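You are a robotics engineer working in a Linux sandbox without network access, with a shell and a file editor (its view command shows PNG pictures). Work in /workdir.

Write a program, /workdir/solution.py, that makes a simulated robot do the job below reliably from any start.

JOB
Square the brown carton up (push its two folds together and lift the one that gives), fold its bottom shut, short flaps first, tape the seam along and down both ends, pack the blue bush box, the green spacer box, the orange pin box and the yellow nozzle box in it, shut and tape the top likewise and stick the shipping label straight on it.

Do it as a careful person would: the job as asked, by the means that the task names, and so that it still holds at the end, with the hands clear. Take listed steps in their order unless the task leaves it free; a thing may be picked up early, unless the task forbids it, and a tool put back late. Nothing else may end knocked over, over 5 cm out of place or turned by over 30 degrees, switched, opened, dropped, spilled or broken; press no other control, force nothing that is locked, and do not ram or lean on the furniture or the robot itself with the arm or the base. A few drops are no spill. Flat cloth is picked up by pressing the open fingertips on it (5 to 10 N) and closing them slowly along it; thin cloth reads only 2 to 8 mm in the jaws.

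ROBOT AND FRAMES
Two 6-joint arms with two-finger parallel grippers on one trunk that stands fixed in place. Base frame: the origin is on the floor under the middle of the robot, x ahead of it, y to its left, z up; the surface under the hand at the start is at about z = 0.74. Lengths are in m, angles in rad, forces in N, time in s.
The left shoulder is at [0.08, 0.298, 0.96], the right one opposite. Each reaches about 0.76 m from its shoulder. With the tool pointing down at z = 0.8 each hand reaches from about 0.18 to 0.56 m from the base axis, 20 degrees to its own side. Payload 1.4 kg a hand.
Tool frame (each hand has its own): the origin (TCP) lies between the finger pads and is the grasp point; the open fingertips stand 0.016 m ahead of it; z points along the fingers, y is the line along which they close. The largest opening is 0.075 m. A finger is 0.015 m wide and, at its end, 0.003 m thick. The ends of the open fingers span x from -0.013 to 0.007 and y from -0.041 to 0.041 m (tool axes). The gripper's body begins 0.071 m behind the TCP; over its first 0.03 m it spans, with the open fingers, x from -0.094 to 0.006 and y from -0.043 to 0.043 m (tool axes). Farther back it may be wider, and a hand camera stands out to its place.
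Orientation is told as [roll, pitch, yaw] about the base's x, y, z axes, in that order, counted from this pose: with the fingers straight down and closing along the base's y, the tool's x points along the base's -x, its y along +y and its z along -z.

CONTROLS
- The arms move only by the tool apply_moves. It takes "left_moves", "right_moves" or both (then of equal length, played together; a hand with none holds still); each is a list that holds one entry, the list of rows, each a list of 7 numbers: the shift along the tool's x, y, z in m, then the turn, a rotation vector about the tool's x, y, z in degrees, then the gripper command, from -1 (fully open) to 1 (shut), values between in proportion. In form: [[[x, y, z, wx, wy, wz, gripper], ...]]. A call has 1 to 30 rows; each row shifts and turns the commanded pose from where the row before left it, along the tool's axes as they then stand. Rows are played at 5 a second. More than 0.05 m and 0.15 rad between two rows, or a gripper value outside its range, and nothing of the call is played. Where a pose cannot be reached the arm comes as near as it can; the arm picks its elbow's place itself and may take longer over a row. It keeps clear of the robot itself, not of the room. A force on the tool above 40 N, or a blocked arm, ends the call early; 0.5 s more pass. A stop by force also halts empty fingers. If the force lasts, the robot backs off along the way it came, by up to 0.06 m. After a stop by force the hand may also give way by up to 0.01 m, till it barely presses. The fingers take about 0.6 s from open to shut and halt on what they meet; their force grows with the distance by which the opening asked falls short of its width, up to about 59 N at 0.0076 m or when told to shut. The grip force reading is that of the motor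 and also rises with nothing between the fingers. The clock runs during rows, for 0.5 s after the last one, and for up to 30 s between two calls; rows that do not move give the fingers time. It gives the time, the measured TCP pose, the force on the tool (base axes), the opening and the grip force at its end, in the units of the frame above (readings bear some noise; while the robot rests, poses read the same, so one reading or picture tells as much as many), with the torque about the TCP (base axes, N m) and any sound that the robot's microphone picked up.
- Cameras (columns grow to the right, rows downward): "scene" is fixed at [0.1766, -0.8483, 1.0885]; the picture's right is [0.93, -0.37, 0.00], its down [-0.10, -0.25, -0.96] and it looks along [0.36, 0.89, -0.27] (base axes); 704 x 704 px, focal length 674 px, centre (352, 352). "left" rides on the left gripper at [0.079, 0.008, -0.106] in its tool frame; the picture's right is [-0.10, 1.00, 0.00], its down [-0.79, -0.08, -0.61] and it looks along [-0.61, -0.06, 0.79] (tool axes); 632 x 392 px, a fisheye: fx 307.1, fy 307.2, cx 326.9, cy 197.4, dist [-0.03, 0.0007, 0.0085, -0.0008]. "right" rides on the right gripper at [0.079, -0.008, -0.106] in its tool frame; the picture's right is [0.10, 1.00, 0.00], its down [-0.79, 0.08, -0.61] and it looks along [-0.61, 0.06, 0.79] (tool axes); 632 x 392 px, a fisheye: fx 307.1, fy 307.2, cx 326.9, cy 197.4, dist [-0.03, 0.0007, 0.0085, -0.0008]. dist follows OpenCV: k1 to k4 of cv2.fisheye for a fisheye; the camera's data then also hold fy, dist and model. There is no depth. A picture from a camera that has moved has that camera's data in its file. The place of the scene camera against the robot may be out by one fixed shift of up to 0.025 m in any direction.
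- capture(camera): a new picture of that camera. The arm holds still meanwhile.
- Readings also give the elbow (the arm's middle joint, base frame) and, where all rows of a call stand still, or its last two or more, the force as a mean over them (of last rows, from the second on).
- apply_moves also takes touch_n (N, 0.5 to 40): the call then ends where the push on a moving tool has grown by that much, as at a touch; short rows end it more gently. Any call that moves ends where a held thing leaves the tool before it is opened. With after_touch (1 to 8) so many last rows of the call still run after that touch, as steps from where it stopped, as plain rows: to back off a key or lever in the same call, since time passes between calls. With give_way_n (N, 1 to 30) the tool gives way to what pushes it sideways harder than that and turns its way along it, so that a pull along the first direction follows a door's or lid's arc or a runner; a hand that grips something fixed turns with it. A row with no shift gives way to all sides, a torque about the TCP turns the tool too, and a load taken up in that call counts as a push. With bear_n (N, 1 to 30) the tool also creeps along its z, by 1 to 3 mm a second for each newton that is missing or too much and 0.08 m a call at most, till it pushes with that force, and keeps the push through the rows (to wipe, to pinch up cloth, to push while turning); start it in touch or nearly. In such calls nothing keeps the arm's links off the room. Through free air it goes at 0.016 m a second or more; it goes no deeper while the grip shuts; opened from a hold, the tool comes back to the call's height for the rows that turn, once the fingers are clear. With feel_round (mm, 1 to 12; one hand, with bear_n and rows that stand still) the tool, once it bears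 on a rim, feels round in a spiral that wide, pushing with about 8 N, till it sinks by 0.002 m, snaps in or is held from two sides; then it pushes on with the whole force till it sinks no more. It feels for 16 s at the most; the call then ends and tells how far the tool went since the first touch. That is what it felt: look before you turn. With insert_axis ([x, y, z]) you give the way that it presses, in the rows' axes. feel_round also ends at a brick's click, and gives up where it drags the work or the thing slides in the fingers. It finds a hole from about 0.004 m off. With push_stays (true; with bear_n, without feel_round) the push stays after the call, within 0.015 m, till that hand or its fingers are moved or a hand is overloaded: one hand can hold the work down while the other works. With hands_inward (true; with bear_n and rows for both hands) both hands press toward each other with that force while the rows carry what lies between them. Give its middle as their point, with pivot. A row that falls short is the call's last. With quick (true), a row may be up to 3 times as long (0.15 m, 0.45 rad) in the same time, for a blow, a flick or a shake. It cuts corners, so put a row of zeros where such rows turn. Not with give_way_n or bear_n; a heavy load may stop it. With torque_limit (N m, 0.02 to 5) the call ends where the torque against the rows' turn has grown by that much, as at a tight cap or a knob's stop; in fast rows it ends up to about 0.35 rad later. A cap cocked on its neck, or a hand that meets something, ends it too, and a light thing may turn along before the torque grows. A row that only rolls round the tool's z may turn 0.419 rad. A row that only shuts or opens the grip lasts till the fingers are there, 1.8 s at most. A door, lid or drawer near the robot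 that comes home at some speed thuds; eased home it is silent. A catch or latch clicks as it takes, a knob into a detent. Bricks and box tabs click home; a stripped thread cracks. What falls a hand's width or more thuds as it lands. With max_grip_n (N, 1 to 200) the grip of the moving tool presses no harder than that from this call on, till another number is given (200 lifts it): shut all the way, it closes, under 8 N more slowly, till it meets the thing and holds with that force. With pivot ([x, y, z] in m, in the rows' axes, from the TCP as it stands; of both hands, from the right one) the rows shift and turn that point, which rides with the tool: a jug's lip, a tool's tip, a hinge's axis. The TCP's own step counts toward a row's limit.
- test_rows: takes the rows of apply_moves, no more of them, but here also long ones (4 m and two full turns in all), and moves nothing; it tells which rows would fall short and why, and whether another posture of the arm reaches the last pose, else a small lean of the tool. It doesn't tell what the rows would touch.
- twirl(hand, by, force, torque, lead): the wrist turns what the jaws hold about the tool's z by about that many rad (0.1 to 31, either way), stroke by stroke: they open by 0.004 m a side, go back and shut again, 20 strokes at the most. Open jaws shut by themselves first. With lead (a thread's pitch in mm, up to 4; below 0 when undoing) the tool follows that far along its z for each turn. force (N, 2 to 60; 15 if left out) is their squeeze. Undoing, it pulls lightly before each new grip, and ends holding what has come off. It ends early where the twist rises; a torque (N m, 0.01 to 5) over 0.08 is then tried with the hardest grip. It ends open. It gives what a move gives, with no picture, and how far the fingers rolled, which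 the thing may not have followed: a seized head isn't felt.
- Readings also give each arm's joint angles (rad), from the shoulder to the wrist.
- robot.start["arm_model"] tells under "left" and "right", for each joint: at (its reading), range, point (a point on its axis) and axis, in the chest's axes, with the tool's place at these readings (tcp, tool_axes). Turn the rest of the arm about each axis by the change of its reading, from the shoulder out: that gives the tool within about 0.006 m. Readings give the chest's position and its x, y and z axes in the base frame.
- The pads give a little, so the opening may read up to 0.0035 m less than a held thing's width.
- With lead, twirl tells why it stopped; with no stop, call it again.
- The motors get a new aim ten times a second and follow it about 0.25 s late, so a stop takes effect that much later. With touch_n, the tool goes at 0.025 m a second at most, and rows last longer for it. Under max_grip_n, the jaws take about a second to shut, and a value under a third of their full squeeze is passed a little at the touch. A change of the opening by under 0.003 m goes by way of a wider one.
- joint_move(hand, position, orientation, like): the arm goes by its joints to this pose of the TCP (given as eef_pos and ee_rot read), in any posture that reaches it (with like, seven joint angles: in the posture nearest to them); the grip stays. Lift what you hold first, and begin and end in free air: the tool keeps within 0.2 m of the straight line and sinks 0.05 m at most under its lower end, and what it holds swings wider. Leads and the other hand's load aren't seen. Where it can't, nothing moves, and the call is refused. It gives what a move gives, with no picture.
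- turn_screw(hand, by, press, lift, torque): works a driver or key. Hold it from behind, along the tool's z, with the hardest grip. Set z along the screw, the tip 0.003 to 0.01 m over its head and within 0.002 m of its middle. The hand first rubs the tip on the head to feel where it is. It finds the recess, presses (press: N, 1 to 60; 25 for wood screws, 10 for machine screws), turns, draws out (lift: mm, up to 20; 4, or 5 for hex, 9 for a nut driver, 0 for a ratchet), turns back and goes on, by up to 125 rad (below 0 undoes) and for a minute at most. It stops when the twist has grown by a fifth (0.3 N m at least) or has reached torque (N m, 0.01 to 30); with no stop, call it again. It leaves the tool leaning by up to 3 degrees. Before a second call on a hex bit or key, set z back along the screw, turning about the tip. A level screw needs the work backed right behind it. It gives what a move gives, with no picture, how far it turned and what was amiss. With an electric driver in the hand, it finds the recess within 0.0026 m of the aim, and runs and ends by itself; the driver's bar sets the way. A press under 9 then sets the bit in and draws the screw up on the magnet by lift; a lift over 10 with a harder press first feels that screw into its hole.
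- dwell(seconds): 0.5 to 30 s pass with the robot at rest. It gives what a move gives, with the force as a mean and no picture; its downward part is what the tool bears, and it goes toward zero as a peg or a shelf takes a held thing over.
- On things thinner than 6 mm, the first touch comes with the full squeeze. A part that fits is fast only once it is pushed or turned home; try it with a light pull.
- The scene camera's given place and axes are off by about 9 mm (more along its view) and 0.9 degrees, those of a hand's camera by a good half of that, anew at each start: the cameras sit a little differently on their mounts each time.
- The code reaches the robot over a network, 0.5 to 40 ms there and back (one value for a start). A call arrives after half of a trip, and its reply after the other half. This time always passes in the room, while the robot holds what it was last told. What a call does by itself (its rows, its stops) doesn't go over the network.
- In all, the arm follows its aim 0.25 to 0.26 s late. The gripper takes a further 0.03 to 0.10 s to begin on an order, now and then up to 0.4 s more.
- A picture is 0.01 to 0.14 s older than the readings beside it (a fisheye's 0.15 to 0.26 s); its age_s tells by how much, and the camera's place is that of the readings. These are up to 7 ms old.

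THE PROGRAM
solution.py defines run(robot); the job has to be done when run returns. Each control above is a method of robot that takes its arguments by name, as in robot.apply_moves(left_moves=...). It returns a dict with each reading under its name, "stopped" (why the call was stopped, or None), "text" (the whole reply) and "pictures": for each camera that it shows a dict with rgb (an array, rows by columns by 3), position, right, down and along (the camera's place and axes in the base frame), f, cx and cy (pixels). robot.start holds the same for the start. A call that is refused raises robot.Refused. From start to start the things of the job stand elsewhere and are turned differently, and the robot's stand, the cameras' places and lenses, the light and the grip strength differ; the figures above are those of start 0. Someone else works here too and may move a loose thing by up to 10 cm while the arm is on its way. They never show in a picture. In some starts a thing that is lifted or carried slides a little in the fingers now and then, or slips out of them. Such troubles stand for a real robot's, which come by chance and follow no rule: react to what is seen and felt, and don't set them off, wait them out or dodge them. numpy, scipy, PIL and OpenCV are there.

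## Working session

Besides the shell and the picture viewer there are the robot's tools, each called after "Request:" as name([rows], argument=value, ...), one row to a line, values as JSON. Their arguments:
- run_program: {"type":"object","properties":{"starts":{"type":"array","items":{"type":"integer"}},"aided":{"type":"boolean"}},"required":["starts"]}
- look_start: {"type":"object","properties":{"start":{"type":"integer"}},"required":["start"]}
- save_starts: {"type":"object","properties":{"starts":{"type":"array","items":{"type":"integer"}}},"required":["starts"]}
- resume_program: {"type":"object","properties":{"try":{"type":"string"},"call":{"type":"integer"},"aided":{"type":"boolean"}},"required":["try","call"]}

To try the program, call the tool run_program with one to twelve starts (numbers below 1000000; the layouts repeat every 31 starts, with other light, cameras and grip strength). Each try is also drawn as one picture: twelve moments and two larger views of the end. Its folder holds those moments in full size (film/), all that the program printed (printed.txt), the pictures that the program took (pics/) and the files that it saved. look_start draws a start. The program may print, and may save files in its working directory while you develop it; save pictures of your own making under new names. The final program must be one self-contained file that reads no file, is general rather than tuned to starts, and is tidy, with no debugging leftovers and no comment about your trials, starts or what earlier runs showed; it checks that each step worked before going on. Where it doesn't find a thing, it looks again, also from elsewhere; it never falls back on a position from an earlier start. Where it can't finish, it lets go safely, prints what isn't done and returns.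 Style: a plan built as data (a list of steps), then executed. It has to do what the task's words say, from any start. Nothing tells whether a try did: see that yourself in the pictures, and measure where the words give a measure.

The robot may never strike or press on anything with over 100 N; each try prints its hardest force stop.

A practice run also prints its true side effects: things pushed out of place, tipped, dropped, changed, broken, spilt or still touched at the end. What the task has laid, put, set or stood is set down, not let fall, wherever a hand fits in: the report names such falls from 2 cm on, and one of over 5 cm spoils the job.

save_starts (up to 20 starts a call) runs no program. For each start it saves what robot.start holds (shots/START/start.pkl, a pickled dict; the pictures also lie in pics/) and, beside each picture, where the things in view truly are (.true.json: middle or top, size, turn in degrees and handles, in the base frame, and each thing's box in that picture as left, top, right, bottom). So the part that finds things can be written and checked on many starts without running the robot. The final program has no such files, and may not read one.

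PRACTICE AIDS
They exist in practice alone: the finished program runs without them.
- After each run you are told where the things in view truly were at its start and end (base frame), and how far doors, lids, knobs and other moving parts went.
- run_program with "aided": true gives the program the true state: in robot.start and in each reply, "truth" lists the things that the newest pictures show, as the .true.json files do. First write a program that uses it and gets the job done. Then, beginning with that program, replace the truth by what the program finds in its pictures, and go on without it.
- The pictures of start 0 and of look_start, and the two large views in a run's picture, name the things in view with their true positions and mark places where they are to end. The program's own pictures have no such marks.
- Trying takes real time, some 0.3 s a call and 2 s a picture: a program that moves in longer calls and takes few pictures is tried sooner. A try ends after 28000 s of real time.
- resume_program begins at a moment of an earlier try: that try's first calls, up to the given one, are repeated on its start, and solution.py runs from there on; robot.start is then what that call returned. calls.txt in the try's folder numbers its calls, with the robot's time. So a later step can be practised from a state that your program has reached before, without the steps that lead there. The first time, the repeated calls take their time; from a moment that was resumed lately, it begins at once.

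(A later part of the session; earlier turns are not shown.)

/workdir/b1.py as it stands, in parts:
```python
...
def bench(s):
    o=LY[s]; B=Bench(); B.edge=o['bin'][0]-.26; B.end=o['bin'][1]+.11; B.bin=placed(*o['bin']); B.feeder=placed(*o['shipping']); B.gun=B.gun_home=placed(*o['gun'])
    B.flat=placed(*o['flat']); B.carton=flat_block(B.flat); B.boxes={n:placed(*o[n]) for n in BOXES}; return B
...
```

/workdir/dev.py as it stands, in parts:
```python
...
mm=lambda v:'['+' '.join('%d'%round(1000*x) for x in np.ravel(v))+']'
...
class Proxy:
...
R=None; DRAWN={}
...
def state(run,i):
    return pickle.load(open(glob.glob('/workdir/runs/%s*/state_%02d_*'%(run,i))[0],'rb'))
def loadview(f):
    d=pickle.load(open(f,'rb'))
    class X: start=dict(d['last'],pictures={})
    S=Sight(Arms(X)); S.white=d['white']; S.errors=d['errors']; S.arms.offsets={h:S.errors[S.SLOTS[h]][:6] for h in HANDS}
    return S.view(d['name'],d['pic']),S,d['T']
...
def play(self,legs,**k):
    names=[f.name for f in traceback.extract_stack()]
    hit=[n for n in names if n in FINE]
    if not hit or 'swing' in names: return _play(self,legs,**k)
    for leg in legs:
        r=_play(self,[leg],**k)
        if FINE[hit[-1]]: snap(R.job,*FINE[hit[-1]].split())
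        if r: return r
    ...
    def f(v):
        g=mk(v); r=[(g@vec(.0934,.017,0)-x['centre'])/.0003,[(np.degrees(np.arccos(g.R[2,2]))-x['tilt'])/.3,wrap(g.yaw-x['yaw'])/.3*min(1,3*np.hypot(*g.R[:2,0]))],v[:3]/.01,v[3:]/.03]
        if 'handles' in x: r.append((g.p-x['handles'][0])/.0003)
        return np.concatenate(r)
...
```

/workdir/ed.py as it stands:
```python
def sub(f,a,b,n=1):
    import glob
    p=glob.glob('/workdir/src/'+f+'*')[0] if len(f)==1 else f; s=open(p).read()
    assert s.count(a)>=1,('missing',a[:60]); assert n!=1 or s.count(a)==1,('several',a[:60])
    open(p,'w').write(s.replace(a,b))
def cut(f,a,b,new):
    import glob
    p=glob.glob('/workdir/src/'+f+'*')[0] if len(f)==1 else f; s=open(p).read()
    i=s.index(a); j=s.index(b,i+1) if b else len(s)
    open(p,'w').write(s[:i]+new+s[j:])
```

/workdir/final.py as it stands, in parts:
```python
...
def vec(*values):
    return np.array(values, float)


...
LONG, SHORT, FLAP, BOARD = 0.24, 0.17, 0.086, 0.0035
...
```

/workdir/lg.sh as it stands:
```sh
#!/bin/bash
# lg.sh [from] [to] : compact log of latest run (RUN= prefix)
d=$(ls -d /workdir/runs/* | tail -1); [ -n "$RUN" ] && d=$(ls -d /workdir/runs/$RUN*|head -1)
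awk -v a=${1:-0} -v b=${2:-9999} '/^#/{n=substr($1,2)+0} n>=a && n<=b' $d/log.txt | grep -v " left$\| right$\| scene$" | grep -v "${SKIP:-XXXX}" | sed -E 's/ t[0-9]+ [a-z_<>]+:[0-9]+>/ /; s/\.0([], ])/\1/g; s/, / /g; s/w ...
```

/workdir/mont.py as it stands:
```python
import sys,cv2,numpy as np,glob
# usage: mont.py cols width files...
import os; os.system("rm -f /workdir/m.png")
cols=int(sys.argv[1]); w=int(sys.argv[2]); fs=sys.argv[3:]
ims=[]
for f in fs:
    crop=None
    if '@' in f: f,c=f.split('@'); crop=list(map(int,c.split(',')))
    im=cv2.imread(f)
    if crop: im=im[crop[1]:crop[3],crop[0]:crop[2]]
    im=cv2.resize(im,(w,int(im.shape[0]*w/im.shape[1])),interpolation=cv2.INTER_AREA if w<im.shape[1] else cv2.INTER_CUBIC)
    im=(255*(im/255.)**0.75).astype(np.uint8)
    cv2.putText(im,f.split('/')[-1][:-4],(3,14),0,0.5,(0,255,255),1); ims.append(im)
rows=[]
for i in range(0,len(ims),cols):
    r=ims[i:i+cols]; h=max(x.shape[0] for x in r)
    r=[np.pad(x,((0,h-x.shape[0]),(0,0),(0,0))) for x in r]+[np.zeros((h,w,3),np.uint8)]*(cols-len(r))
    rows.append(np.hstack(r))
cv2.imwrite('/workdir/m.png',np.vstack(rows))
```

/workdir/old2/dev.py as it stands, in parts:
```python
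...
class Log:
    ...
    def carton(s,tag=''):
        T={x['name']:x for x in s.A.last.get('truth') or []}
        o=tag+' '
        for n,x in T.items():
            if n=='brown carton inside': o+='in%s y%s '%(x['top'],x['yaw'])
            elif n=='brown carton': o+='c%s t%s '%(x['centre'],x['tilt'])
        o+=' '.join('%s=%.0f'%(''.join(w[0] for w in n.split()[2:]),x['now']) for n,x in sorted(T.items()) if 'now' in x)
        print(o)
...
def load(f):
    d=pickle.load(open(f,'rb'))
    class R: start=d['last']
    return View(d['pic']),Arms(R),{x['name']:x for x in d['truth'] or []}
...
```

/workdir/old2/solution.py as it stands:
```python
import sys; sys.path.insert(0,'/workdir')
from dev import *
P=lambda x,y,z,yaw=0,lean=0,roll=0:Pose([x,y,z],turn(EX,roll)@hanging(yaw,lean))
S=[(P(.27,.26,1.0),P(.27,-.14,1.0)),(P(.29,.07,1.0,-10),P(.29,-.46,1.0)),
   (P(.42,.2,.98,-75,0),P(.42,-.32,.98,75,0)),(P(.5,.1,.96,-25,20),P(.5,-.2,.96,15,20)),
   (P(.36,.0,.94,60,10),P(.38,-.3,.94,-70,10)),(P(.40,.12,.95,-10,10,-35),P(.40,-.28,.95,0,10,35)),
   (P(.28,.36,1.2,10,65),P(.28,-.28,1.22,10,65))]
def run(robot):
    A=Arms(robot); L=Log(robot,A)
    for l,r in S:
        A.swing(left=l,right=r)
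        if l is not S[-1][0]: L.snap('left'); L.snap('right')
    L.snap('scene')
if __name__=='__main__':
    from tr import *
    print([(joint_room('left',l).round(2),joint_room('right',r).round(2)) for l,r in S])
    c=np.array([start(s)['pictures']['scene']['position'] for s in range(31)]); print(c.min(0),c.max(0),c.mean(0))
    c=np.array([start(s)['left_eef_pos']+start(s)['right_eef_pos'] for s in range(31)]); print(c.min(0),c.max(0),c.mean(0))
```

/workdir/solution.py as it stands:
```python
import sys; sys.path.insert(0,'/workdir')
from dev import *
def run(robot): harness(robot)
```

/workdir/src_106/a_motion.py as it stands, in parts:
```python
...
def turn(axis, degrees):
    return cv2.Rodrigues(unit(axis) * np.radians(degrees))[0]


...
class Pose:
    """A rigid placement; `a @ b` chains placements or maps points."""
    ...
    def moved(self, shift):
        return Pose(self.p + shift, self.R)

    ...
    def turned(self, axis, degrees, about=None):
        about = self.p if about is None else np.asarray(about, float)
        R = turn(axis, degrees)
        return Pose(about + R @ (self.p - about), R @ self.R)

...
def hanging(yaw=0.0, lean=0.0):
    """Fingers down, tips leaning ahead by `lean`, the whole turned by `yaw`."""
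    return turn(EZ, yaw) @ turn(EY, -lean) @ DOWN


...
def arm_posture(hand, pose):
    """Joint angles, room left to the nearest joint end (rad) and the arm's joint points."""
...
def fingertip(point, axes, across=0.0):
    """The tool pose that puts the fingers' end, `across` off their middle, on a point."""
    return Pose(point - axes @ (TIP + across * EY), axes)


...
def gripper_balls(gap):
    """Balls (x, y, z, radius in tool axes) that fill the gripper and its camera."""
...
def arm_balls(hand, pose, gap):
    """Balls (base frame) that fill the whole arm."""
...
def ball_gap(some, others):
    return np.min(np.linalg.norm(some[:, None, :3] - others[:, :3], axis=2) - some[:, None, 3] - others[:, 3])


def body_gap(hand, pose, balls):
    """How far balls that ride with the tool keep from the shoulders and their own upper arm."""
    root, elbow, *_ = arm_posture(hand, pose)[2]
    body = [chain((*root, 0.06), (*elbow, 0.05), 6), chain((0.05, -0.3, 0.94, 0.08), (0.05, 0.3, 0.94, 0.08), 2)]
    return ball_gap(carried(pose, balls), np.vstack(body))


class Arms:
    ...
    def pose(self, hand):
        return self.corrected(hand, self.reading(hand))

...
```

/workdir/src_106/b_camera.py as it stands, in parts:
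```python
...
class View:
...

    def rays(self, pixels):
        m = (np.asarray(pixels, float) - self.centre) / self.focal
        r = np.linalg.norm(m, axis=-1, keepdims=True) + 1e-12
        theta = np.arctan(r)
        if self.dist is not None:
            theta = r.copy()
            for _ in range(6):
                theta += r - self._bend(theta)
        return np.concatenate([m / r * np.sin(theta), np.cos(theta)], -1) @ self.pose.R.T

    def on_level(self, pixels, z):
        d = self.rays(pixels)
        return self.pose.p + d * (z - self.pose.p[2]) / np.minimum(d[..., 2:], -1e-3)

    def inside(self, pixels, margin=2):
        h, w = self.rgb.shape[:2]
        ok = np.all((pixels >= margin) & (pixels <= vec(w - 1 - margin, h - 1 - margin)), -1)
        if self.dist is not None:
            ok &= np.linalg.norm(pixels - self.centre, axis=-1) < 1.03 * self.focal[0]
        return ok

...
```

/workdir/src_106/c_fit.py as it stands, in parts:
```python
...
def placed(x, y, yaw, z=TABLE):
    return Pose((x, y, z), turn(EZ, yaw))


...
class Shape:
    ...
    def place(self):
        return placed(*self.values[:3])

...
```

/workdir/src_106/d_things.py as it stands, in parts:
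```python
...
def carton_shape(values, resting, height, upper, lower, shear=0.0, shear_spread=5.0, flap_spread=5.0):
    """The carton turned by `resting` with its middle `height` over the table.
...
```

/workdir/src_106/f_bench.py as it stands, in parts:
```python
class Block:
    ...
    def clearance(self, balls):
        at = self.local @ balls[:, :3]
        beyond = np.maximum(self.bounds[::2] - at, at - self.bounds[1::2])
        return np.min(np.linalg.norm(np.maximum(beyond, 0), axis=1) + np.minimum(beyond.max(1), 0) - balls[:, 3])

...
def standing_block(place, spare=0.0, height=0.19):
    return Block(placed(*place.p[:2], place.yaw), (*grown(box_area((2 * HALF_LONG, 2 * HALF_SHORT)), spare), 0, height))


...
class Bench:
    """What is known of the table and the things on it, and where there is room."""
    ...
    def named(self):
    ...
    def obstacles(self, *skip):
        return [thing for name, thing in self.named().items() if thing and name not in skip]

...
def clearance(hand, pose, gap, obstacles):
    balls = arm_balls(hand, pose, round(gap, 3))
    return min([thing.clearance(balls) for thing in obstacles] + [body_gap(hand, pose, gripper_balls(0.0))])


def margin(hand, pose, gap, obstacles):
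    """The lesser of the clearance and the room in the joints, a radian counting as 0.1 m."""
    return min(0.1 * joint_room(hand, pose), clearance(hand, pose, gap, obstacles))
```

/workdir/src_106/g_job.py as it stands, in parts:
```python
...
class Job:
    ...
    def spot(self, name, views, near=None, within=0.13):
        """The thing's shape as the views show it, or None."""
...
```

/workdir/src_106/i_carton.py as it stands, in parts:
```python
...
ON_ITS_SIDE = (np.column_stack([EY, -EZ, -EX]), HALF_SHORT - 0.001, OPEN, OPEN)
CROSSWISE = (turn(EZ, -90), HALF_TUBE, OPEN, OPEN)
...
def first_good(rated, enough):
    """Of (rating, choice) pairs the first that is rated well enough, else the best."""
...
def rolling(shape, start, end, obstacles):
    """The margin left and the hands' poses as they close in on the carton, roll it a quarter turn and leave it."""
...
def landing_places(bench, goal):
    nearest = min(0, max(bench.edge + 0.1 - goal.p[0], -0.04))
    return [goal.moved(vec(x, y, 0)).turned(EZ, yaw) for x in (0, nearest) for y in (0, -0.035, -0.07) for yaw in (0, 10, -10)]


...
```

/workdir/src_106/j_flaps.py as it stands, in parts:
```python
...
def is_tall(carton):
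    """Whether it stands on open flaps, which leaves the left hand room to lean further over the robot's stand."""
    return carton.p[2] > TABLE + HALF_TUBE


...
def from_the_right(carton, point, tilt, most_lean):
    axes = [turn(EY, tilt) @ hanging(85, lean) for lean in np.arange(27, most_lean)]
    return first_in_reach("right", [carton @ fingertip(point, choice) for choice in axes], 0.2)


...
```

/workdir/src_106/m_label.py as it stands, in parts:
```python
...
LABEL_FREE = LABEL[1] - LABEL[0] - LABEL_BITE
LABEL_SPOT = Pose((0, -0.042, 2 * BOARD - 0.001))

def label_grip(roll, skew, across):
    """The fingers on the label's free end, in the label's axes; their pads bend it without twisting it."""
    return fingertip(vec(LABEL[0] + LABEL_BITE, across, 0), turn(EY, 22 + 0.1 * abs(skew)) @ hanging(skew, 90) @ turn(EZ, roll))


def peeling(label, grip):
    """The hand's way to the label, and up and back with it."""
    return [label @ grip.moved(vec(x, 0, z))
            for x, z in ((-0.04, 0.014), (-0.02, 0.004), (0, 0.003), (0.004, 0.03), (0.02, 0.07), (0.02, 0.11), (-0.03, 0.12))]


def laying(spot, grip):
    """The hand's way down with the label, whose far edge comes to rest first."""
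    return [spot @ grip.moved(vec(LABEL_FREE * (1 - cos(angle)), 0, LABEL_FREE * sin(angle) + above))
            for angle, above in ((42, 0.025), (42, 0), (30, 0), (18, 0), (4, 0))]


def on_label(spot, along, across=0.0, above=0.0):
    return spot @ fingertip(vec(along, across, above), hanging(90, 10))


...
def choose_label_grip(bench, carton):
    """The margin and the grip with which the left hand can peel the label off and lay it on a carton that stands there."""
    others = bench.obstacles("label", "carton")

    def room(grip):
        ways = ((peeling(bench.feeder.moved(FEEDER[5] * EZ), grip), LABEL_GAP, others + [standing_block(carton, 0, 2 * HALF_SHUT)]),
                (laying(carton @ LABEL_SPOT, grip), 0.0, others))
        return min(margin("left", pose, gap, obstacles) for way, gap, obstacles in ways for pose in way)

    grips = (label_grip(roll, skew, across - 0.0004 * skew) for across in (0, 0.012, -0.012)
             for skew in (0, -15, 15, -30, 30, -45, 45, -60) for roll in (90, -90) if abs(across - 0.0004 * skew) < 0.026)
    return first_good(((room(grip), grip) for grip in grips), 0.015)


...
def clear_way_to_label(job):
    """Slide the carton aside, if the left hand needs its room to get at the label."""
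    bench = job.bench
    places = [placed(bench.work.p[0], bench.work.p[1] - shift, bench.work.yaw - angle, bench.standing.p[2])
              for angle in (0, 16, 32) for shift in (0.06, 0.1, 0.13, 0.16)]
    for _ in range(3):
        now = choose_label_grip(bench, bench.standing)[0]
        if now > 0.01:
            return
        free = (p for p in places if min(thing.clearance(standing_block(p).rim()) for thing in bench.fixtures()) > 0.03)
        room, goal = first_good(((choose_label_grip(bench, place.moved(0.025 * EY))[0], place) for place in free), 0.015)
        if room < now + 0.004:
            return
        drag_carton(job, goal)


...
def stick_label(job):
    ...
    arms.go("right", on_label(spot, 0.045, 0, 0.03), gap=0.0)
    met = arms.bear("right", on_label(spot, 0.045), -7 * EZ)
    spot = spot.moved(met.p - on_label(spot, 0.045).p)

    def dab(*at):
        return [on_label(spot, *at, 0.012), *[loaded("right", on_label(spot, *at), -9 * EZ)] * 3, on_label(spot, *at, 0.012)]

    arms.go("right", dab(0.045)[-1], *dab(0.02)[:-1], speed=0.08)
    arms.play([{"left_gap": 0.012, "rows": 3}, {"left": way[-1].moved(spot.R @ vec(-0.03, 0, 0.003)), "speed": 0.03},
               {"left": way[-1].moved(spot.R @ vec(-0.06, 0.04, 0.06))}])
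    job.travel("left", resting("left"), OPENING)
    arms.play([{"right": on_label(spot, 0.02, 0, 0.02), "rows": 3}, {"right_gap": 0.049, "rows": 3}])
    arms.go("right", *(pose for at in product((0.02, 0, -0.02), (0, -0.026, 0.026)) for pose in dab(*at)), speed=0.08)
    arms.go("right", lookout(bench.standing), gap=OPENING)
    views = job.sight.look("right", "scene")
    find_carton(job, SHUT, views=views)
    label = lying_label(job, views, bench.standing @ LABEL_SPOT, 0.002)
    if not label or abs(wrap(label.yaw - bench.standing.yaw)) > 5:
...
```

```bash
cd /workdir && cat lay2.py; sed -n 1,135p src/f_bench.py
```

```text
import sys,re,copy; sys.path.insert(0,'/workdir')
from dev import *
from multiprocessing import Pool
def benches():
    B={}
    for f in sorted(glob.glob('/workdir/runs/*/state_01_*')):
        r,s=re.search(r'(\d+)_start(\d+)',f).groups()
        if int(r)>=96: B[int(s)]=f
    return B
def one(a):
    s,f=a; b=pickle.load(open(f,'rb'))[0].bench
    for k,v in vars(Bench()).items(): vars(b).setdefault(k,v)
    t=time.process_time(); o='%d(%d) e%.2f end%.2f '%(s,s%31,b.edge,b.end); tm=0
    for _ in range(12):
        t1=time.process_time()
        names=[n for n,p in b.boxes.items() if b.in_the_way(n,p) or not b.handy(n,p)]
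        routes=((h,n,b.route_for(n,h)) for h,n in product(HANDS,names))
        h,n,r=next((x for x in routes if x[2]),(None,)*3); tm=max(tm,time.process_time()-t1)
        if not r: break
        b.boxes[n]=r[1]; o+=h[0]+n[0]+' '
    if names: o+='LEFT '+str([(n,b.in_the_way(n,b.boxes[n],-.01),b.handy(n,b.boxes[n])) for n in names])
    b.flat=None; b.stand(b.work.moved((HALF_SHUT+HINGE)*EZ),OPEN); o+='pack '
    for n in BOXES:
        g=next(b.grasps('left',n,b.boxes[n],PACKING_WAYS,b.obstacles(n)),None)
        o+='%.0f '%(1000*min(clearance('left',backed_off(g[0],d),g[1],b.obstacles(n)) for d in (0,.03,.07))) if g else 'NONE '
        del b.boxes[n]
    b.stand(b.standing,SHUT)
    return o+'lab %.0f t%.0f'%(1000*choose_label_grip(b,b.standing)[0],tm)
if __name__=='__main__':
    with Pool(8) as p: print('\n'.join(p.map(one,sorted(benches().items(),key=lambda a:a[0]%31),1)))


class Block:
    """A cuboid to keep clear of."""

    def __init__(self, pose, bounds):
        self.pose, self.bounds = pose, vec(*bounds)
        self.local = pose.inv()

    def clearance(self, balls):
        at = self.local @ balls[:, :3]
        beyond = np.maximum(self.bounds[::2] - at, at - self.bounds[1::2])
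        return np.min(np.linalg.norm(np.maximum(beyond, 0), axis=1) + np.minimum(beyond.max(1), 0) - balls[:, 3])

    def faces(self):
        return (self.pose @ block(*self.bounds))[np.array(BLOCK_FACES)]

    def screens(self, eye, target, spread):
        """Whether it stands between an eye and some of the spots spread round a target."""
        spots = np.c_[target + rectangle(-spread, spread, -spread, spread, 0.02), np.zeros(4)]
        return any(self.clearance(chain(spot, (*eye, 0), 24)) < 0 < self.clearance(spot[None]) for spot in spots)

    def rim(self):
        """Points round its sides, as balls without size."""
        corners = rectangle(*self.bounds[:5])
        points = np.linspace(corners, np.roll(corners, 1, 0), 4, endpoint=False).reshape(-1, 3) + 0.005 * EZ
        return np.c_[self.pose @ points, np.zeros(len(points))]


def box_block(place, size):
    return Block(place, (*box_area(size), 0, size[2]))


def block_round(shape):
    corners = shape.place.inv() @ shape.build(shape.values)
    return Block(shape.place, np.c_[corners.min(0) - 0.003, corners.max(0) + 0.003].ravel())


def flat_block(place):
    return Block(place, (-HALF_TUBE, HALF_TUBE, -HALF_FLAT, HALF_FLAT, 0, 0.012))


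def standing_block(place, spare=0.0, height=0.19):
    return Block(placed(*place.p[:2], place.yaw), (*grown(box_area((2 * HALF_LONG, 2 * HALF_SHORT)), spare), 0, height))


def tube_of(flat):
    return flat.moved(flat.R @ EY * (HALF_FLAT - LONG / 2 - 0.002))


def flat_of(tube):
    return tube.moved(tube.p - tube_of(tube).p)


class Bench:
    """What is known of the table and the things on it, and where there is room."""

    def __init__(self):
        self.edge = self.end = None
        self.bin = self.roll = self.feeder = self.gun = self.gun_home = self.gun_taken = self.flat = None
        self.boxes, self.sizes, self.label_up = {}, dict(BOXES), dict.fromkeys(BOXES, True)
        self.carton = self.standing = self.flaps = None
        self.bottom_down, self.wall, self.shear = False, 0.0, 0.0
        self.squaring = self.work = None
        self.blocked = []

    def stand(self, place, flaps):
        """Note where the carton stands (the middle of its upper opening, x along it) and its upper flaps' angles."""
        self.standing, self.flaps = place, flaps
        self.carton = standing_block(place, 0.004, place.p[2] + max(0.015, FLAP * cos(min(flaps))) + 0.004 - TABLE)

    def named(self):
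        found = {"table": Block(Pose(), (self.edge, 1.5, -1, 1, 0, TABLE - 0.003)),
                 "stand": Block(Pose(), (-0.3, 0.165, -0.445, 0.445, 0, 0.868)),
                 "mast": Block(Pose(), (-0.07, 0, -0.03, 0.03, 0.8, 1.8)),
                 "fence": Block(Pose(), (-0.5, 1.5, self.end + 0.105, 1, 0, 2)),
                 "board": Block(Pose((self.edge + 0.455, 0, TABLE), turn(EY, 25)), (0, 0.1, -0.6, 0.3, 0, 0.4)),
                 "bin": Block(self.bin, BIN), "feeder": Block(self.feeder, FEEDER),
                 "label": Block(self.feeder, (*LABEL, FEEDER[5] - 0.01, FEEDER[5])),
                 "rolls": Block(self.roll, ROLLS),
                 "gun": self.gun and Block(self.gun, (HUB[0] - 0.05, 0.19, -0.045, 0.08, 0, 0.058)),
                 "handle": self.gun and Block(self.gun, (HANDLE[0], 0.25, -0.04, 0.01, 0, 0.05)),
                 "carton": self.carton}
        found.update({name: box_block(place, self.sizes[name]) for name, place in self.boxes.items()})
        return found

    def obstacles(self, *skip):
        return [thing for name, thing in self.named().items() if thing and name not in skip]

    def fixtures(self):
        return self.obstacles("table", "carton", *BOXES)

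    def screens(self, eye, target, spread):
        """The fixtures that hide a part of what lies round the target."""
        return [thing for thing in (Block(self.bin, BIN), Block(self.feeder, FEEDER)) if thing.screens(eye, target, spread)]

    def choose_places(self):
        """Pick where the carton is squared up, and where it is folded, taped and packed."""
        fixed, x = self.fixtures(), max(0.39, self.edge + 0.12)

        def squaring_room(tube):
            hands = [min(margin(h, cradle(h, tube, angle, 0.008), CRADLE_GAP, fixed) for angle in (0, 22, 45)) for h in HANDS]
            hands += [max(margin(h, clamp(h, tube.moved(0.11 * EZ), HALF_LONG + 0.025, 60, slant), 0.05, fixed)
                          for slant in (40, 55)) for h in HANDS]
            rims = [chain((-HALF_TUBE, y, z, 0), (HALF_TUBE, y, z, 0), 8)
                    for y, z in ((-0.3, 0.01), (0.12, 0.01), (0.2, 0.07), (0.255, 0.11))]
            swept = carried(tube, np.vstack(rims))
            rooms = np.minimum(hands + [thing.clearance(swept) for thing in fixed], 0.025)
            return rooms.sum() + 3 * rooms.min() - 0.05 * np.hypot(*(tube.p[:2] - (x + 0.02, -0.17))) - 2e-4 * abs(tube.yaw)

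        self.squaring = max((placed(x + ahead, y, yaw) for ahead in (-0.02, 0, 0.02) for yaw in (-14, -7, 0, 7)
                             for y in np.arange(-0.24, 0, 0.02)), key=squaring_room)

        def work_room(place):
            rim = standing_block(place).rim() + (0, 0, 0.04, 0)
            near = min(thing.clearance(rim) for thing in fixed)
            stretch = np.linalg.norm((place.p - shoulder("left"))[:2])
            return min(near, 0.05) - max(stretch - 0.548, 0) - 0.2 * abs(place.p[1] + 0.12)

        self.work = max((placed(max(0.41, x - 0.01), y, -28) for y in np.arange(-0.14, -0.04, 0.01)), key=work_room)

    def work_space(self):
        """The room that the carton will sweep."""
        swept = [standing_block(self.work, 0.03)]
        if self.flat:
            goal, stood = flat_of(self.squaring), self.squaring.turned(EZ, -90)
            swept += [flat_block(self.flat.toward(goal, share)) for share in (0.3, 0.6)]
            swept += [flat_block(goal.moved(0.045 * goal.R[:, 1]))]
            swept += [standing_block(stood.toward(self.work, share), 0.015) for share in (0, 0.3, 0.6, 0.8)]
        return swept

    def grasps(self, hand, name, place, ways, obstacles, spares=(0.009, 0.003)):
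        """Yield the ways to take a box, best first: the pose, the gap and how the box then sits."""
        width = self.sizes[name][1]
        for spare, (least, most), (_, take, hold) in product(spares, ((0.2, 9), (0.08, 0.2)), box_grips(self.sizes[name], ways)):
```

```bash
cd /workdir && cat > e.py <<'E'
from ed import *
sub('m','''def on_label(''','''def leaving(spot, pose):
    """The hand's way out from under the label's end and away from the other arm."""
    return [pose.moved(spot.R @ shift) for shift in ((-0.03, 0, 0.003), (-0.035, 0.06, 0.025))]


def on_label(''')
sub('m','''    others = bench.obstacles("label", "carton")

    def room(grip):
        ways = ((peeling(bench.feeder.moved(FEEDER[5] * EZ), grip), LABEL_GAP, others + [standing_block(carton, 0, 2 * HALF_SHUT)]),
                (laying(carton @ LABEL_SPOT, grip), 0.0, others))
        return min(margin("left", pose, gap, obstacles) for way, gap, obstacles in ways for pose in way)
''','''    others, spot = bench.obstacles("label", "carton"), carton @ LABEL_SPOT
    right_arm = arm_balls("right", on_label(spot, 0.02), 0.0)

    def room(grip):
        ways = ((peeling(bench.feeder.moved(FEEDER[5] * EZ), grip), LABEL_GAP, others + [standing_block(carton, 0, 2 * HALF_SHUT)]),
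                (laying(spot, grip), 0.0, others))
        between_arms = ball_gap(arm_balls("left", leaving(spot, spot @ grip)[0], 0.0), right_arm) - 0.012
        return min(between_arms, *(margin("left", pose, gap, obstacles) for way, gap, obstacles in ways for pose in way))
''')
sub('m','''        if now > 0.01:
            return''','''        if now > 0.004:
            return''')
sub('m','''    arms.play([{"left_gap": 0.012, "rows": 3}, {"left": way[-1].moved(spot.R @ vec(-0.03, 0, 0.003)), "speed": 0.03},
               {"left": way[-1].moved(spot.R @ vec(-0.06, 0.04, 0.06))}])''','''    out, away = leaving(spot, way[-1])
    arms.play([{"left_gap": 0.012, "rows": 3}, {"left": out, "speed": 0.03}, {"left": away}])''')
E
python3 e.py; cat > lg4.py <<'E'
import sys,re; sys.path.insert(0,'/workdir')
from dev import *
from multiprocessing import Pool
def one(f):
    B=pickle.load(open(f,'rb'))[0].bench
    for k,v in vars(Bench()).items(): vars(B).setdefault(k,v)
    o=f.split('/')[1][9:]+' '
    for c in [B.standing]+[B.standing.turned(EZ,a).moved(vec(x,y,0)) for a,x,y in ((3,0,0),(-3,0,0),(0,-.008,-.008),(0,.008,.008))]:
        m,g=choose_label_grip(B,c); o+='%d(%d,%d) '%(1000*m,np.degrees(np.arctan2(g.R[1,2],g.R[0,2])),round(g.R[1,0]))
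    return o
if __name__=='__main__':
    with Pool(8) as p: print('\n'.join(p.map(one,sorted(glob.glob('runs/10[236]_*/state_16_*')))))
E
python3 lg4.py
```

```text
126 20(0,1) 20(0,1) 20(0,1) 18(0,1) 22(0,1) 
127 -52(32,-1) -52(32,-1) -52(32,-1) -52(32,-1) -52(32,-1) 
129 22(0,1) 22(0,1) 22(0,1) 20(0,1) 15(0,1) 
130 8(-62,-1) 8(-62,-1) 8(-62,-1) 8(-62,-1) 8(-62,-1) 
138 22(-16,1) 22(-16,1) 22(-16,1) 22(-16,1) 19(-16,1) 
139 11(32,1) 12(32,1) 10(32,1) 8(32,1) 12(32,1) 
148 8(32,1) 5(32,1) 8(32,1) 8(32,1) 8(32,1) 
128 13(16,1) 13(16,1) 10(16,1) 13(16,1) 5(16,1) 
137 11(-32,-1) 11(-32,-1) 11(-32,-1) 11(-32,-1) 11(-32,-1) 
145 17(0,1) 15(0,1) 15(0,1) 20(0,1) 17(-16,-1) 
155 20(0,1) 20(0,1) 21(0,1) 18(0,1) 22(0,1) 
162 19(16,1) 17(16,1) 16(16,1) 14(16,1) 12(16,1) 
164 20(0,1) 19(0,1) 20(0,1) 18(0,1) 22(0,1) 
165 13(-16,-1) 13(-16,-1) 13(-16,-1) 13(-16,-1) 13(-16,-1) 
166 18(16,1) 21(16,1) 17(16,1) 17(16,1) 21(16,1) 
167 21(0,1) 20(0,1) 21(0,1) 18(0,1) 22(0,1) 
171 21(0,1) 21(0,1) 20(0,1) 18(0,1) 15(0,1) 
172 15(-32,-1) 15(-32,-1) 15(-32,-1) 15(-32,-1) 15(-32,-1) 
174 17(-16,-1) 17(-16,-1) 17(-16,-1) 17(-16,-1) 17(-16,-1) 
175 22(0,1) 22(0,1) 22(0,1) 21(0,1) 22(0,1) 
177 15(16,1) 15(16,1) 16(0,-1) 15(16,1) 11(0,-1) 
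178 22(0,1) 22(0,1) 22(0,1) 20(0,1) 22(0,1) 
180 22(0,1) 21(0,1) 22(0,1) 19(0,1) 22(0,1) 
181 11(0,-1) 9(0,-1) 12(0,-1) 17(0,-1) 9(0,-1) 
182 15(-16,-1) 15(-16,-1) 15(-16,-1) 15(-16,-1) 15(-16,-1) 
183 19(0,1) 19(0,1) 20(0,1) 17(0,1) 22(0,1) 
184 -1(16,1) -1(16,1) 16(32,1) -1(16,1) 9(32,1) 
185 22(-16,1) 22(-16,1) 22(-16,1) 22(-16,1) 22(-16,1) 
187 22(0,1) 22(0,1) 22(0,1) 22(0,1) 22(0,1) 
204 15(16,1) 10(16,1) 15(16,1) 10(32,1) 18(16,1) 
```

```bash
cd /workdir && cat > e.py <<'E'
from ed import *
sub('m','''    grips = (label_grip(roll, skew, across - 0.0004 * skew) for across in (0, 0.012, -0.012)
             for skew in (0, -15, 15, -30, 30, -45, 45, -60) for roll in (90, -90) if abs(across - 0.0004 * skew) < 0.026)''','''    grips = (label_grip(roll, skew, across - 0.0004 * skew) for across, skew, roll in product((0, 0.012, -0.012), LABEL_SKEWS, (90, -90))
             if abs(across - 0.0004 * skew) < 0.026)''')
sub('m','''LABEL_SPOT = ''','''LABEL_SKEWS = (0, -15, 15, -30, 30, 23, -45, 45, 38, -60)
LABEL_SPOT = ''')
E
python3 e.py; python3 lg4.py | grep -E "^(184|148|139|128|204|130)"; RUN=103_start165 W=260 ./lg.sh 80 90; sed -n 225,329p src/i_carton.py
```

```text
130 8(-62,-1) 8(-62,-1) 8(-62,-1) 8(-62,-1) 8(-62,-1) 
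139 11(32,1) 12(32,1) 10(24,1) 8(32,1) 12(32,1) 
148 8(32,1) 5(32,1) 11(40,1) 8(32,1) 8(32,1) 
128 15(24,1) 15(24,1) 12(24,1) 13(16,1) 8(24,1) 
184 10(24,1) 7(24,1) 16(32,1) 7(24,1) 15(24,1) 
204 16(24,1) 17(24,1) 15(24,1) 13(24,1) 16(24,1) 
#80 :78 |r [413 -383 875] F[0 0 2] w60 c[397 -218 742] t0 rw=88
#81 :78 |r [414 -380 847] F[-3 3 1] w60 c[397 -218 742] t0 rw=88
   fit card [400 -227] [4 3 1 0 1 -0 -1 -1 -3 -0] a0.92 n341
#85 :269 |l [384 -93 841] F[0 6 -1] |r [410 -363 849] F[4 -9 0] w60 c[397 -224 742] t0 rw=90the right forearm leant on something up to 6 N
#86 :272 |l [450 -56 876] F[4 10 5] |r [345 -304 881] F[-5 -10 2] w60 c[300 -140 878] t90 in[379 -174 922] y-114 rw=93the right forearm leant on something up to 5 N
#87 :272 |l [457 -33 868] F[-2 0 0] |r [338 -325 880] F[1 1 0] w60 c[300 -139 876] t90 in[379 -174 921] y-114 rw=93
#88 :78 |l [419 46 979] F[-3 0 -1] c[300 -139 876] t90 in[379 -174 921] y-114 rw=93
#89 :78 |l [421 47 980] F[0 0 -2] c[300 -139 876] t90 in[379 -174 921] y-114 rw=93
#90 :78 |r [254 -238 1092] F[0 -1 -1] w60 c[300 -139 876] t90 in[379 -174 921] y-114 rw=93
        job.travel_both({h: cradle(h, tube_of(bench.flat), bench.wall, 0.007, 0.05) for h in HANDS}, WIDE_CRADLE)
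        planned = bench.flat
        find_flat(job)
        if planned.apart(bench.flat)[0] > 0.02:
            continue
        tube = pop_open(job, force) and raise_walls(job, tube_of(bench.flat))
        if not tube:
            lay_flat(job)
        elif fold_past_square(job, tube):
            bench.flat = None
            return
        find_flat(job)
    raise Failed("the carton does not open")


def rolling(shape, start, end, obstacles):
    """The margin left and the hands' poses as they close in on the carton, roll it a quarter turn and leave it."""
    corners = start.inv() @ shape.build(shape.values)
    half = HALF_LONG if np.ptp(corners[:, 1]) > HALF_LONG + HALF_SHORT else HALF_SHORT
    way = [(start, 0, 0.022), (start, 0, 0)]
    for share in np.linspace(0, 1, 7):
        place = start.toward(end, share)
        place.p[2] = TABLE + 0.018 - np.min(corners @ turn(EY, 90 * share)[2])
        way.append((place, 90 * share, 0))
    way += [(end, 90, 0), (end, 90, 0.022)]

    def track(hand, style):
        slant, pitch, share = style
        return [clamp(hand, place, half + off, pitch - share * rolled, slant) for place, rolled, off in way]

    best = {h: best_of(h, CLAMP_STYLES[h], partial(track, h), obstacles, CLAMP_GAPS[h], 0.015) for h in HANDS}
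    return min(room for room, _ in best.values()), (end, {h: track(h, best[h][1]) for h in HANDS})


def roll(arms, tracks, force):
    """Clamp the carton, closing in further by what the hands found missing, and lead them along their tracks."""
    def across(leg):
        return leg["right"] @ TIP - leg["left"] @ TIP

    def clamping(leg, deeper=0.0, **pace):
        inward = {h: SIDE[h] * unit(across(leg)) for h in HANDS}
        return {**{h: loaded(h, leg[h].moved(deeper * inward[h]), force * inward[h]) for h in HANDS}, **pace}

    free = [dict(zip(tracks, poses)) for poses in zip(*tracks.values())]
    arms.play([free[1], clamping(free[1], rows=3)], speed=0.1)
    missing = np.linalg.norm(across(free[1])) - np.linalg.norm(across({h: arms.pose(h) for h in HANDS}))
    held = partial(clamping, deeper=np.clip(missing / 2, 0, 0.008))
    if arms.play([held(free[1], rows=2), *map(held, free[2:-2]), held(free[-2], speed=0.04), *free[-2:]], speed=0.1, spin=25):
        apart = 0.025 * unit(arms.pose("left").p - arms.pose("right").p)
        arms.play([{h: arms.pose(h).moved(SIDE[h] * apart) for h in HANDS}], speed=0.03)


def landing_places(bench, goal):
    nearest = min(0, max(bench.edge + 0.1 - goal.p[0], -0.04))
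    return [goal.moved(vec(x, y, 0)).turned(EZ, yaw) for x in (0, nearest) for y in (0, -0.035, -0.07) for yaw in (0, 10, -10)]


def tip_over(job, before, after, grip, goal):
    """Roll the carton a quarter turn away, about the left hand's fingertips, and set it down near the goal.

    `grip` is where the hands clamp it, from its middle. Returns its shape."""
    bench = job.bench
    obstacles, shape = bench.obstacles("carton"), find_resting(job, bench.carton.pose, before)

    def gripped(shape):
        return shape.place @ Pose(grip + vec(0, -grip[2] * sin(shape.values[3]) * (before is ON_ITS_SIDE), before[1]))

    for attempt in range(6):
        if shape and before is ON_ITS_SIDE and shape.values[3] > 7:
            shape = square_again(job, shape)
        if not shape:
            break
        start = gripped(shape)
        ends = (place @ Pose(turn(EY, 90) @ grip + after[1] * EZ) for place in landing_places(bench, goal))
        end, tracks = first_good((rolling(shape, start, end, obstacles) for end in ends), 0.011)[1]
        job.travel_both({h: tracks[h][0] for h in HANDS}, CLAMP_GAPS)
        shape = find_resting(job, shape.place, before)
        if shape and start.is_near(gripped(shape), 0.01, 0.05):
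            roll(job.arms, {h: [gripped(shape) @ start.inv() @ pose if i < 3 else pose for i, pose in enumerate(tracks[h])]
                            for h in HANDS}, min(8 + attempt, 11))
            place = end @ Pose(-turn(EY, 90) @ grip - after[1] * EZ)
            bench.carton = block_round(carton_shape((*place.p[:2], place.yaw), *after))
            views = look_round(job, end.p, 1)
            fits = [fit_carton(job, views, place, *form, shear_spread=20) for form in (after, before)]
            turned = fits[0].agreement > fits[1].agreement
            shape = find_resting(job, place, after if turned else before, views=views)
            if shape and turned:
                return shape
    raise Failed("the carton cannot be turned")


def stand_bottom_up(job):
    bench = job.bench
    goal = placed(bench.work.p[0] + 0.01, (bench.carton.pose.p[1] + bench.work.p[1]) / 2, -12)
    shape = tip_over(job, ON_ITS_SIDE, CROSSWISE, 0.02 * EZ, goal)
    bench.stand(shape.place.turned(EZ, -90).moved((HALF_TUBE + HINGE) * EZ), OPEN)


def turn_over(job):
    """Roll the carton onto its far end, and on from there onto its taped bottom."""
    bench, (x, y, _) = job.bench, job.bench.work.p
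    tip_over(job, BOTTOM_UP, ON_ITS_END, 0.005 * EZ, placed(x + 0.025, y, -22))
    shape = tip_over(job, ON_ITS_END, UPRIGHT, -0.025 * EX, placed(x, y, -25))
    bench.bottom_down = True
    bench.stand(shape.place.moved((HALF_SHUT + HINGE) * EZ), OPEN)
```

```bash
cd /workdir && ls runs/103_start165/o08* ; python3 mont.py 2 700 runs/103_start165/o084_scene.png runs/103_start165/film/02_*.png; cat > t1.py <<'E'
import sys,re; sys.path.insert(0,'/workdir')
from dev import *
v,S,T=loadview('runs/103_start165/v084.pkl'); B=state('103_start165',3)[0].bench
p=S.arms.pose('right'); b=arm_balls('right',p,.06)
print({n:round(1000*t.clearance(b)) for n,t in B.named().items() if t}, body_gap('right',p,gripper_balls(0.0)), [mm(x) for x in arm_posture('right',p)[2]], arm_posture('right',p)[0], S.arms.last['right_joint angles'])
E
python3 t1.py; grep -l "leant" runs/*/log.txt | tr '\n' ' '; grep -h "roll.*leant" runs/*/log.txt | wc -l
```

```text
runs/103_start165/o082_left.png
runs/103_start165/o083_right.png
runs/103_start165/o084_scene.png
{'table': 40, 'stand': 50, 'mast': 250, 'fence': 746, 'board': 199, 'bin': 540, 'feeder': 380, 'label': 394, 'rolls': 137, 'gun': 0, 'handle': 17, 'carton': 18, 'green': 486, 'yellow': 461, 'blue': 597, 'orange': 458} 0.06696060583705665 ['[76 -312 960]', '[269 -455 1069]', '[440 -582 934]', '[400 -552 879]'] [-0.638  1.145  1.231  1.502  0.523 -0.003] [-0.63, 1.143, 0.0, 1.241, 1.504, 0.517, -0.035]
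runs/076_start17/log.txt runs/078_start4/log.txt runs/083_start46/log.txt runs/102_start128/log.txt runs/102_start137/log.txt runs/103_start165/log.txt runs/106_start184/log.txt 5
```

View /workdir/m.png

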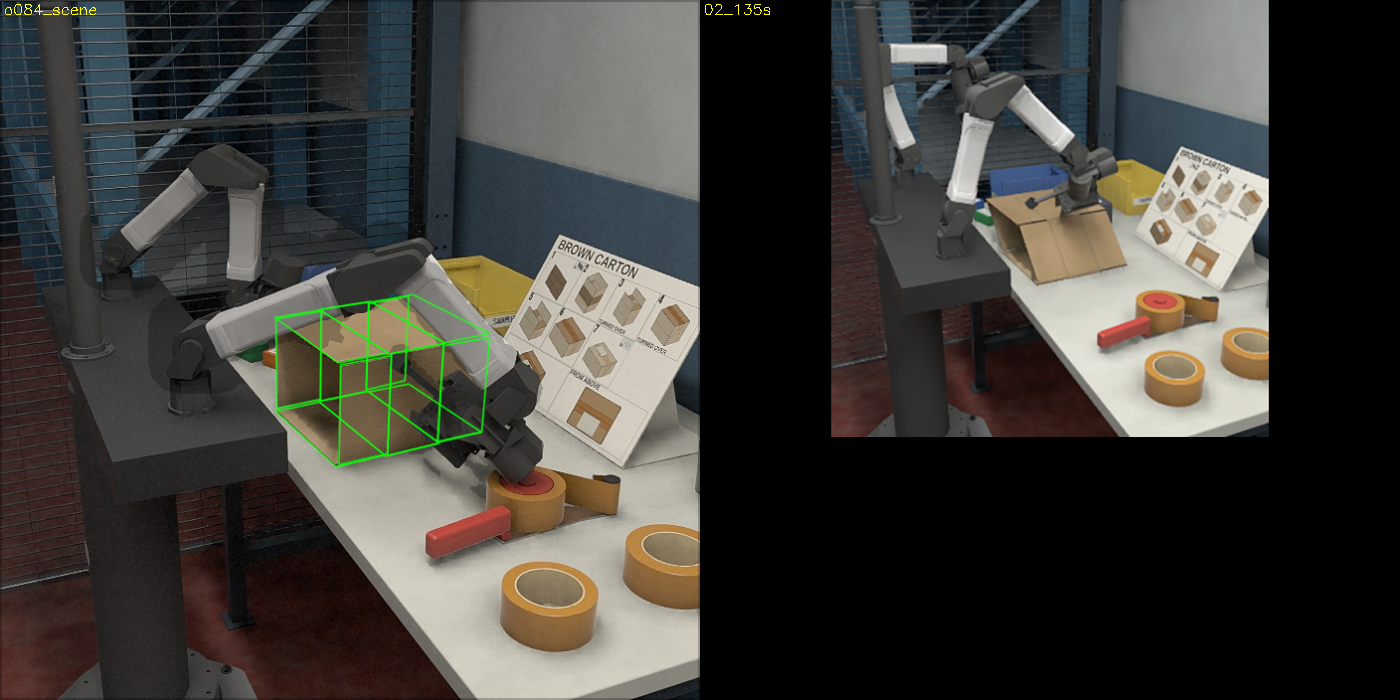

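```bash
cd /workdir && grep -n "def best_of" -A8 src/i_carton.py; cat > t2.py <<'E'
import sys,re; sys.path.insert(0,'/workdir')
import dev
from dev import *
from multiprocessing import Pool
def one(f):
    B=pickle.load(open(f,'rb'))[0].bench
    for k,v in vars(Bench()).items(): vars(B).setdefault(k,v)
    o=f.split('/')[1][9:]+' '; P=B.carton.pose; shape=carton_shape((*P.p[:2],P.yaw),*ON_ITS_SIDE)
    goal=placed(B.work.p[0]+.01,(P.p[1]+B.work.p[1])/2,-12); ob=B.obstacles('carton'); S0=list(CLAMP_STYLES['right'])
    for gz,sl in ((.02,(62,70)),(.02,(62,70,55)),(.035,(62,70))):
        CLAMP_STYLES['right']=list(product(sl,(70,80,60,90,50,100,40,30),(1,)))
        grip=gz*EZ; start=shape.place@Pose(grip+ON_ITS_SIDE[1]*EZ)
        ends=(p@Pose(turn(EY,90)@grip+CROSSWISE[1]*EZ) for p in landing_places(B,goal))
        m=first_good((rolling(shape,start,e,ob) for e in ends),.011)[0]; o+='%d '%(1000*m)
        if gz==.02 and len(sl)==2 and m>.011: break
    return o
if __name__=='__main__':
    with Pool(8) as p: print(' | '.join(p.map(one,sorted(glob.glob('runs/10[236]_*/state_03_*')))))
E
python3 t2.py
```

```text
26:def best_of(hand, choices, track, obstacles=(), gap=0.0, enough=0.03):
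27-    """The margin and the first choice whose track leaves the hand enough of it, else the one that leaves most."""
28-    best = (-np.inf, None)
29-    for choice in choices:
30-        room, poses = np.inf, track(choice)
31-        for pose in poses[-1:] + poses[:-1]:
32-            room = min(room, margin(hand, pose, gap, obstacles))
33-            if room <= best[0]:
34-                break
1 12  | 126 17  | 127 20  | 128 13  | 129 17  | 130 13  | 138 13  | 139 7 12 12  | 145 12  | 148 15  | 128 8 11 13  | 137 9 15 5  | 145 12  | 155 22  | 162 14  | 163 12  | 164 12  | 165 -2 8 -5  | 166 10 10 15  | 167 8 15 12  | 171 17  | 172 13  | 174 18  | 175 12  | 177 12  | 178 15  | 180 12  | 181 13  | 182 11  | 183 17  | 184 16  | 185 8 16 4  | 187 12  | 204 10 11 7 
```

```bash
cd /workdir && cat build.sh && ./build.sh; wc solution.py; awk 'length>140' solution.py | wc -l; python3 -m pyflakes solution.py 2>&1 | head; python3 - <<'E'
import ast,re
s=open('solution.py').read(); t=ast.parse(s)
names=[n.name for n in ast.walk(t) if isinstance(n,(ast.FunctionDef,ast.ClassDef))]+[x.id for n in t.body if isinstance(n,ast.Assign) for g in n.targets for x in ast.walk(g) if isinstance(x,ast.Name)]+[a.asname or a.name for n in t.body if isinstance(n,(ast.Import,ast.ImportFrom)) for a in n.names]
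print([n for n in names if len(re.findall(r'\b'+n+r'\b',s))<2])
top=[n.name for n in t.body if isinstance(n,(ast.FunctionDef,ast.ClassDef))]; print([n for n in set(top) if top.count(n)>1])
print(re.findall(r'print\(.*',s), re.findall(r'open\(.*',s))
E
grep -n "#" solution.py | cut -c1-170; sed -n 1,22p solution.py
```

```text
#!/bin/bash
cd /workdir; cat src/*.py > final.py; python3 -m py_compile final.py && cp final.py solution.py; wc solution.py
  2569  15835 126196 solution.py
  2569  15835 126196 solution.py
2
python3.13: No module named pyflakes
['run', '__matmul__', 'on_level']
[]
['print(f"Stopped: {trouble}.")', 'print("Not done: " + "; ".join(title for title, *_ in PLAN[number:]) + ".")', 'print("Done.")'] ['open(job, views):', 'open(job, views))), key=lambda shape: shape.agreement)', 'open(job, force):', 'open(job, force) and raise_walls(job, tube_of(bench.flat))']
378:# Sector of hue (degrees) and range of saturation, both after white balance.
869:# Slant, pitch and the share of the carton's roll that the hand follows. Under about 50 degrees of slant the
870:# slippery finger touches in place of its pad.
1127:# Place, yaw, lean and roll of the left and the right hand for each pair of survey pictures.
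1442:# The hand's lean and the fingertip's spot on the flat carton. The pads grip it up to about 35 degrees of lean.
1444:# How the carton rests: its turn, the height of its middle and the angles of its two sets of flaps.
1619:        # The left fingertip may have ridden up the wall, where it would jam if it were forced down.
1981:# Skew and roll with which the handle can be met; the closing fingers turn it into line.
1985:# The gun is carried level as far as here, so that it does not swing out over the far part of the table.
1987:# What to look at, and from where, for a gun that has slipped out.
1997:# The roller's way: along the seam, height, the gun's tilt, and its push along the seam and upward.
2308:# Side and box underneath: two stacks in the far half leave room to crease the near flap inward.
from contextlib import suppress
from functools import lru_cache, partial
from itertools import islice, product

import cv2
import numpy as np
from scipy import ndimage
from scipy.optimize import least_squares
from scipy.spatial.transform import Rotation

HANDS = ("left", "right")
SIDE = {"left": 1.0, "right": -1.0}
TABLE = 0.74
EX, EY, EZ = np.eye(3)
DOWN = np.diag([-1.0, 1.0, -1.0])
OPENING = 0.075
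WRIST = np.array([-0.044, 0.0, -0.1663])
UPPER_ARM, FOREARM, WRIST_LINK, BEND = 0.264, 0.2522, 0.074, 0.24
JOINT_RANGE = np.array([[-2.58, 2.58], [-1.536, 2.059], [0.035, 3.054],
                        [-1.536, 1.536], [0.035, 3.107], [-2.059, 2.059]])
STIFFNESS = np.array([325.0, 320.0, 320.0, 13.5, 13.5, 11.0])
TIP = np.array([0.0, 0.0, 0.016])
```

```bash
cd /workdir && cat > e.py <<'E'
from ed import *
cut('b','    def on_level(','    def inside(','')
sub('a','from contextlib import suppress','''"""Erect a carton, tape its bottom, pack four boxes, tape its top and label it. The steps are listed in PLAN, at the end.

Lengths are in m and forces in N; joint angles are in rad, and other angles in degrees where nothing else is said."""

from contextlib import suppress''')
E
python3 e.py; grep -n "\.rays(" src/*.py; awk 'length>140 {print FILENAME": "$0}' src/*.py; sed -n 26,100p src/a_motion.py | grep -n "def apart" -A12
```

```text
src/j_flaps.py:     return carton @ fingertip(vec(inward - LONG / 2, -0.008, z), hanging(0, np.interp(angle, (15, 55), (55 if is_tall(carton) else 40, 30))))
src/j_flaps.py:     return from_the_right(carton, vec(LONG / 2 - inward, -0.008, z), np.interp(angle, (20, 70), (0, 6)), np.interp(angle, (30, 80), (50, 36)))
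68:    def apart(self, other):
69-        return np.linalg.norm(other.p - self.p), np.linalg.norm(rotvec(self.R.T @ other.R))
70-
71-    def is_near(self, other, shift, angle):
72-        return np.all(np.less(self.apart(other), (shift, angle)))
73-
74-    @property
75-    def yaw(self):
```

```bash
cd /workdir && cat > e.py <<'E'
from ed import *
cut('b','    def rays(','    def inside(','')
sub('a','joint angles are in rad, and other angles in degrees where nothing else is said.','angles of joints and between two poses are in rad, all others in degrees.')
sub('j','''    return carton @ fingertip(vec(inward - LONG / 2, -0.008, z), hanging(0, np.interp(angle, (15, 55), (55 if is_tall(carton) else 40, 30))))''','''    lean = np.interp(angle, (15, 55), (55 if is_tall(carton) else 40, 30))
    return carton @ fingertip(vec(inward - LONG / 2, -0.008, z), hanging(0, lean))''')
sub('j','''    return from_the_right(carton, vec(LONG / 2 - inward, -0.008, z), np.interp(angle, (20, 70), (0, 6)), np.interp(angle, (30, 80), (50, 36)))''','''    tip = vec(LONG / 2 - inward, -0.008, z)
    return from_the_right(carton, tip, np.interp(angle, (20, 70), (0, 6)), np.interp(angle, (30, 80), (50, 36)))''')
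E
python3 e.py; grep -n "lean = np.interp(angle, (15" -B4 -A10 src/j_flaps.py; ./build.sh; rm -rf src_107; cp -r src src_107; python3 -c "import solution"
```

```text
23-
24-def on_near_flap(carton, angle):
25-    """The left hand leans so far that its pads touch; its slippery fingers would let the walls collapse sideways."""
26-    inward, z = flap_contact(angle, 0.061)
27:    lean = np.interp(angle, (15, 55), (55 if is_tall(carton) else 40, 30))
28-    return carton @ fingertip(vec(inward - LONG / 2, -0.008, z), hanging(0, lean))
29-
30-
31-def on_near_wall(carton, off, z=-0.008):
32-    """A push right of the wall's middle brings the open carton back to square."""
33-    y, lean = (-0.038, 55) if is_tall(carton) else (-0.008, 31)
34-    return carton @ fingertip(vec(-HALF_LONG - off, y, z), hanging(0, lean))
35-
36-
37-def from_the_right(carton, point, tilt, most_lean):
  2561  15820 125891 solution.py
```

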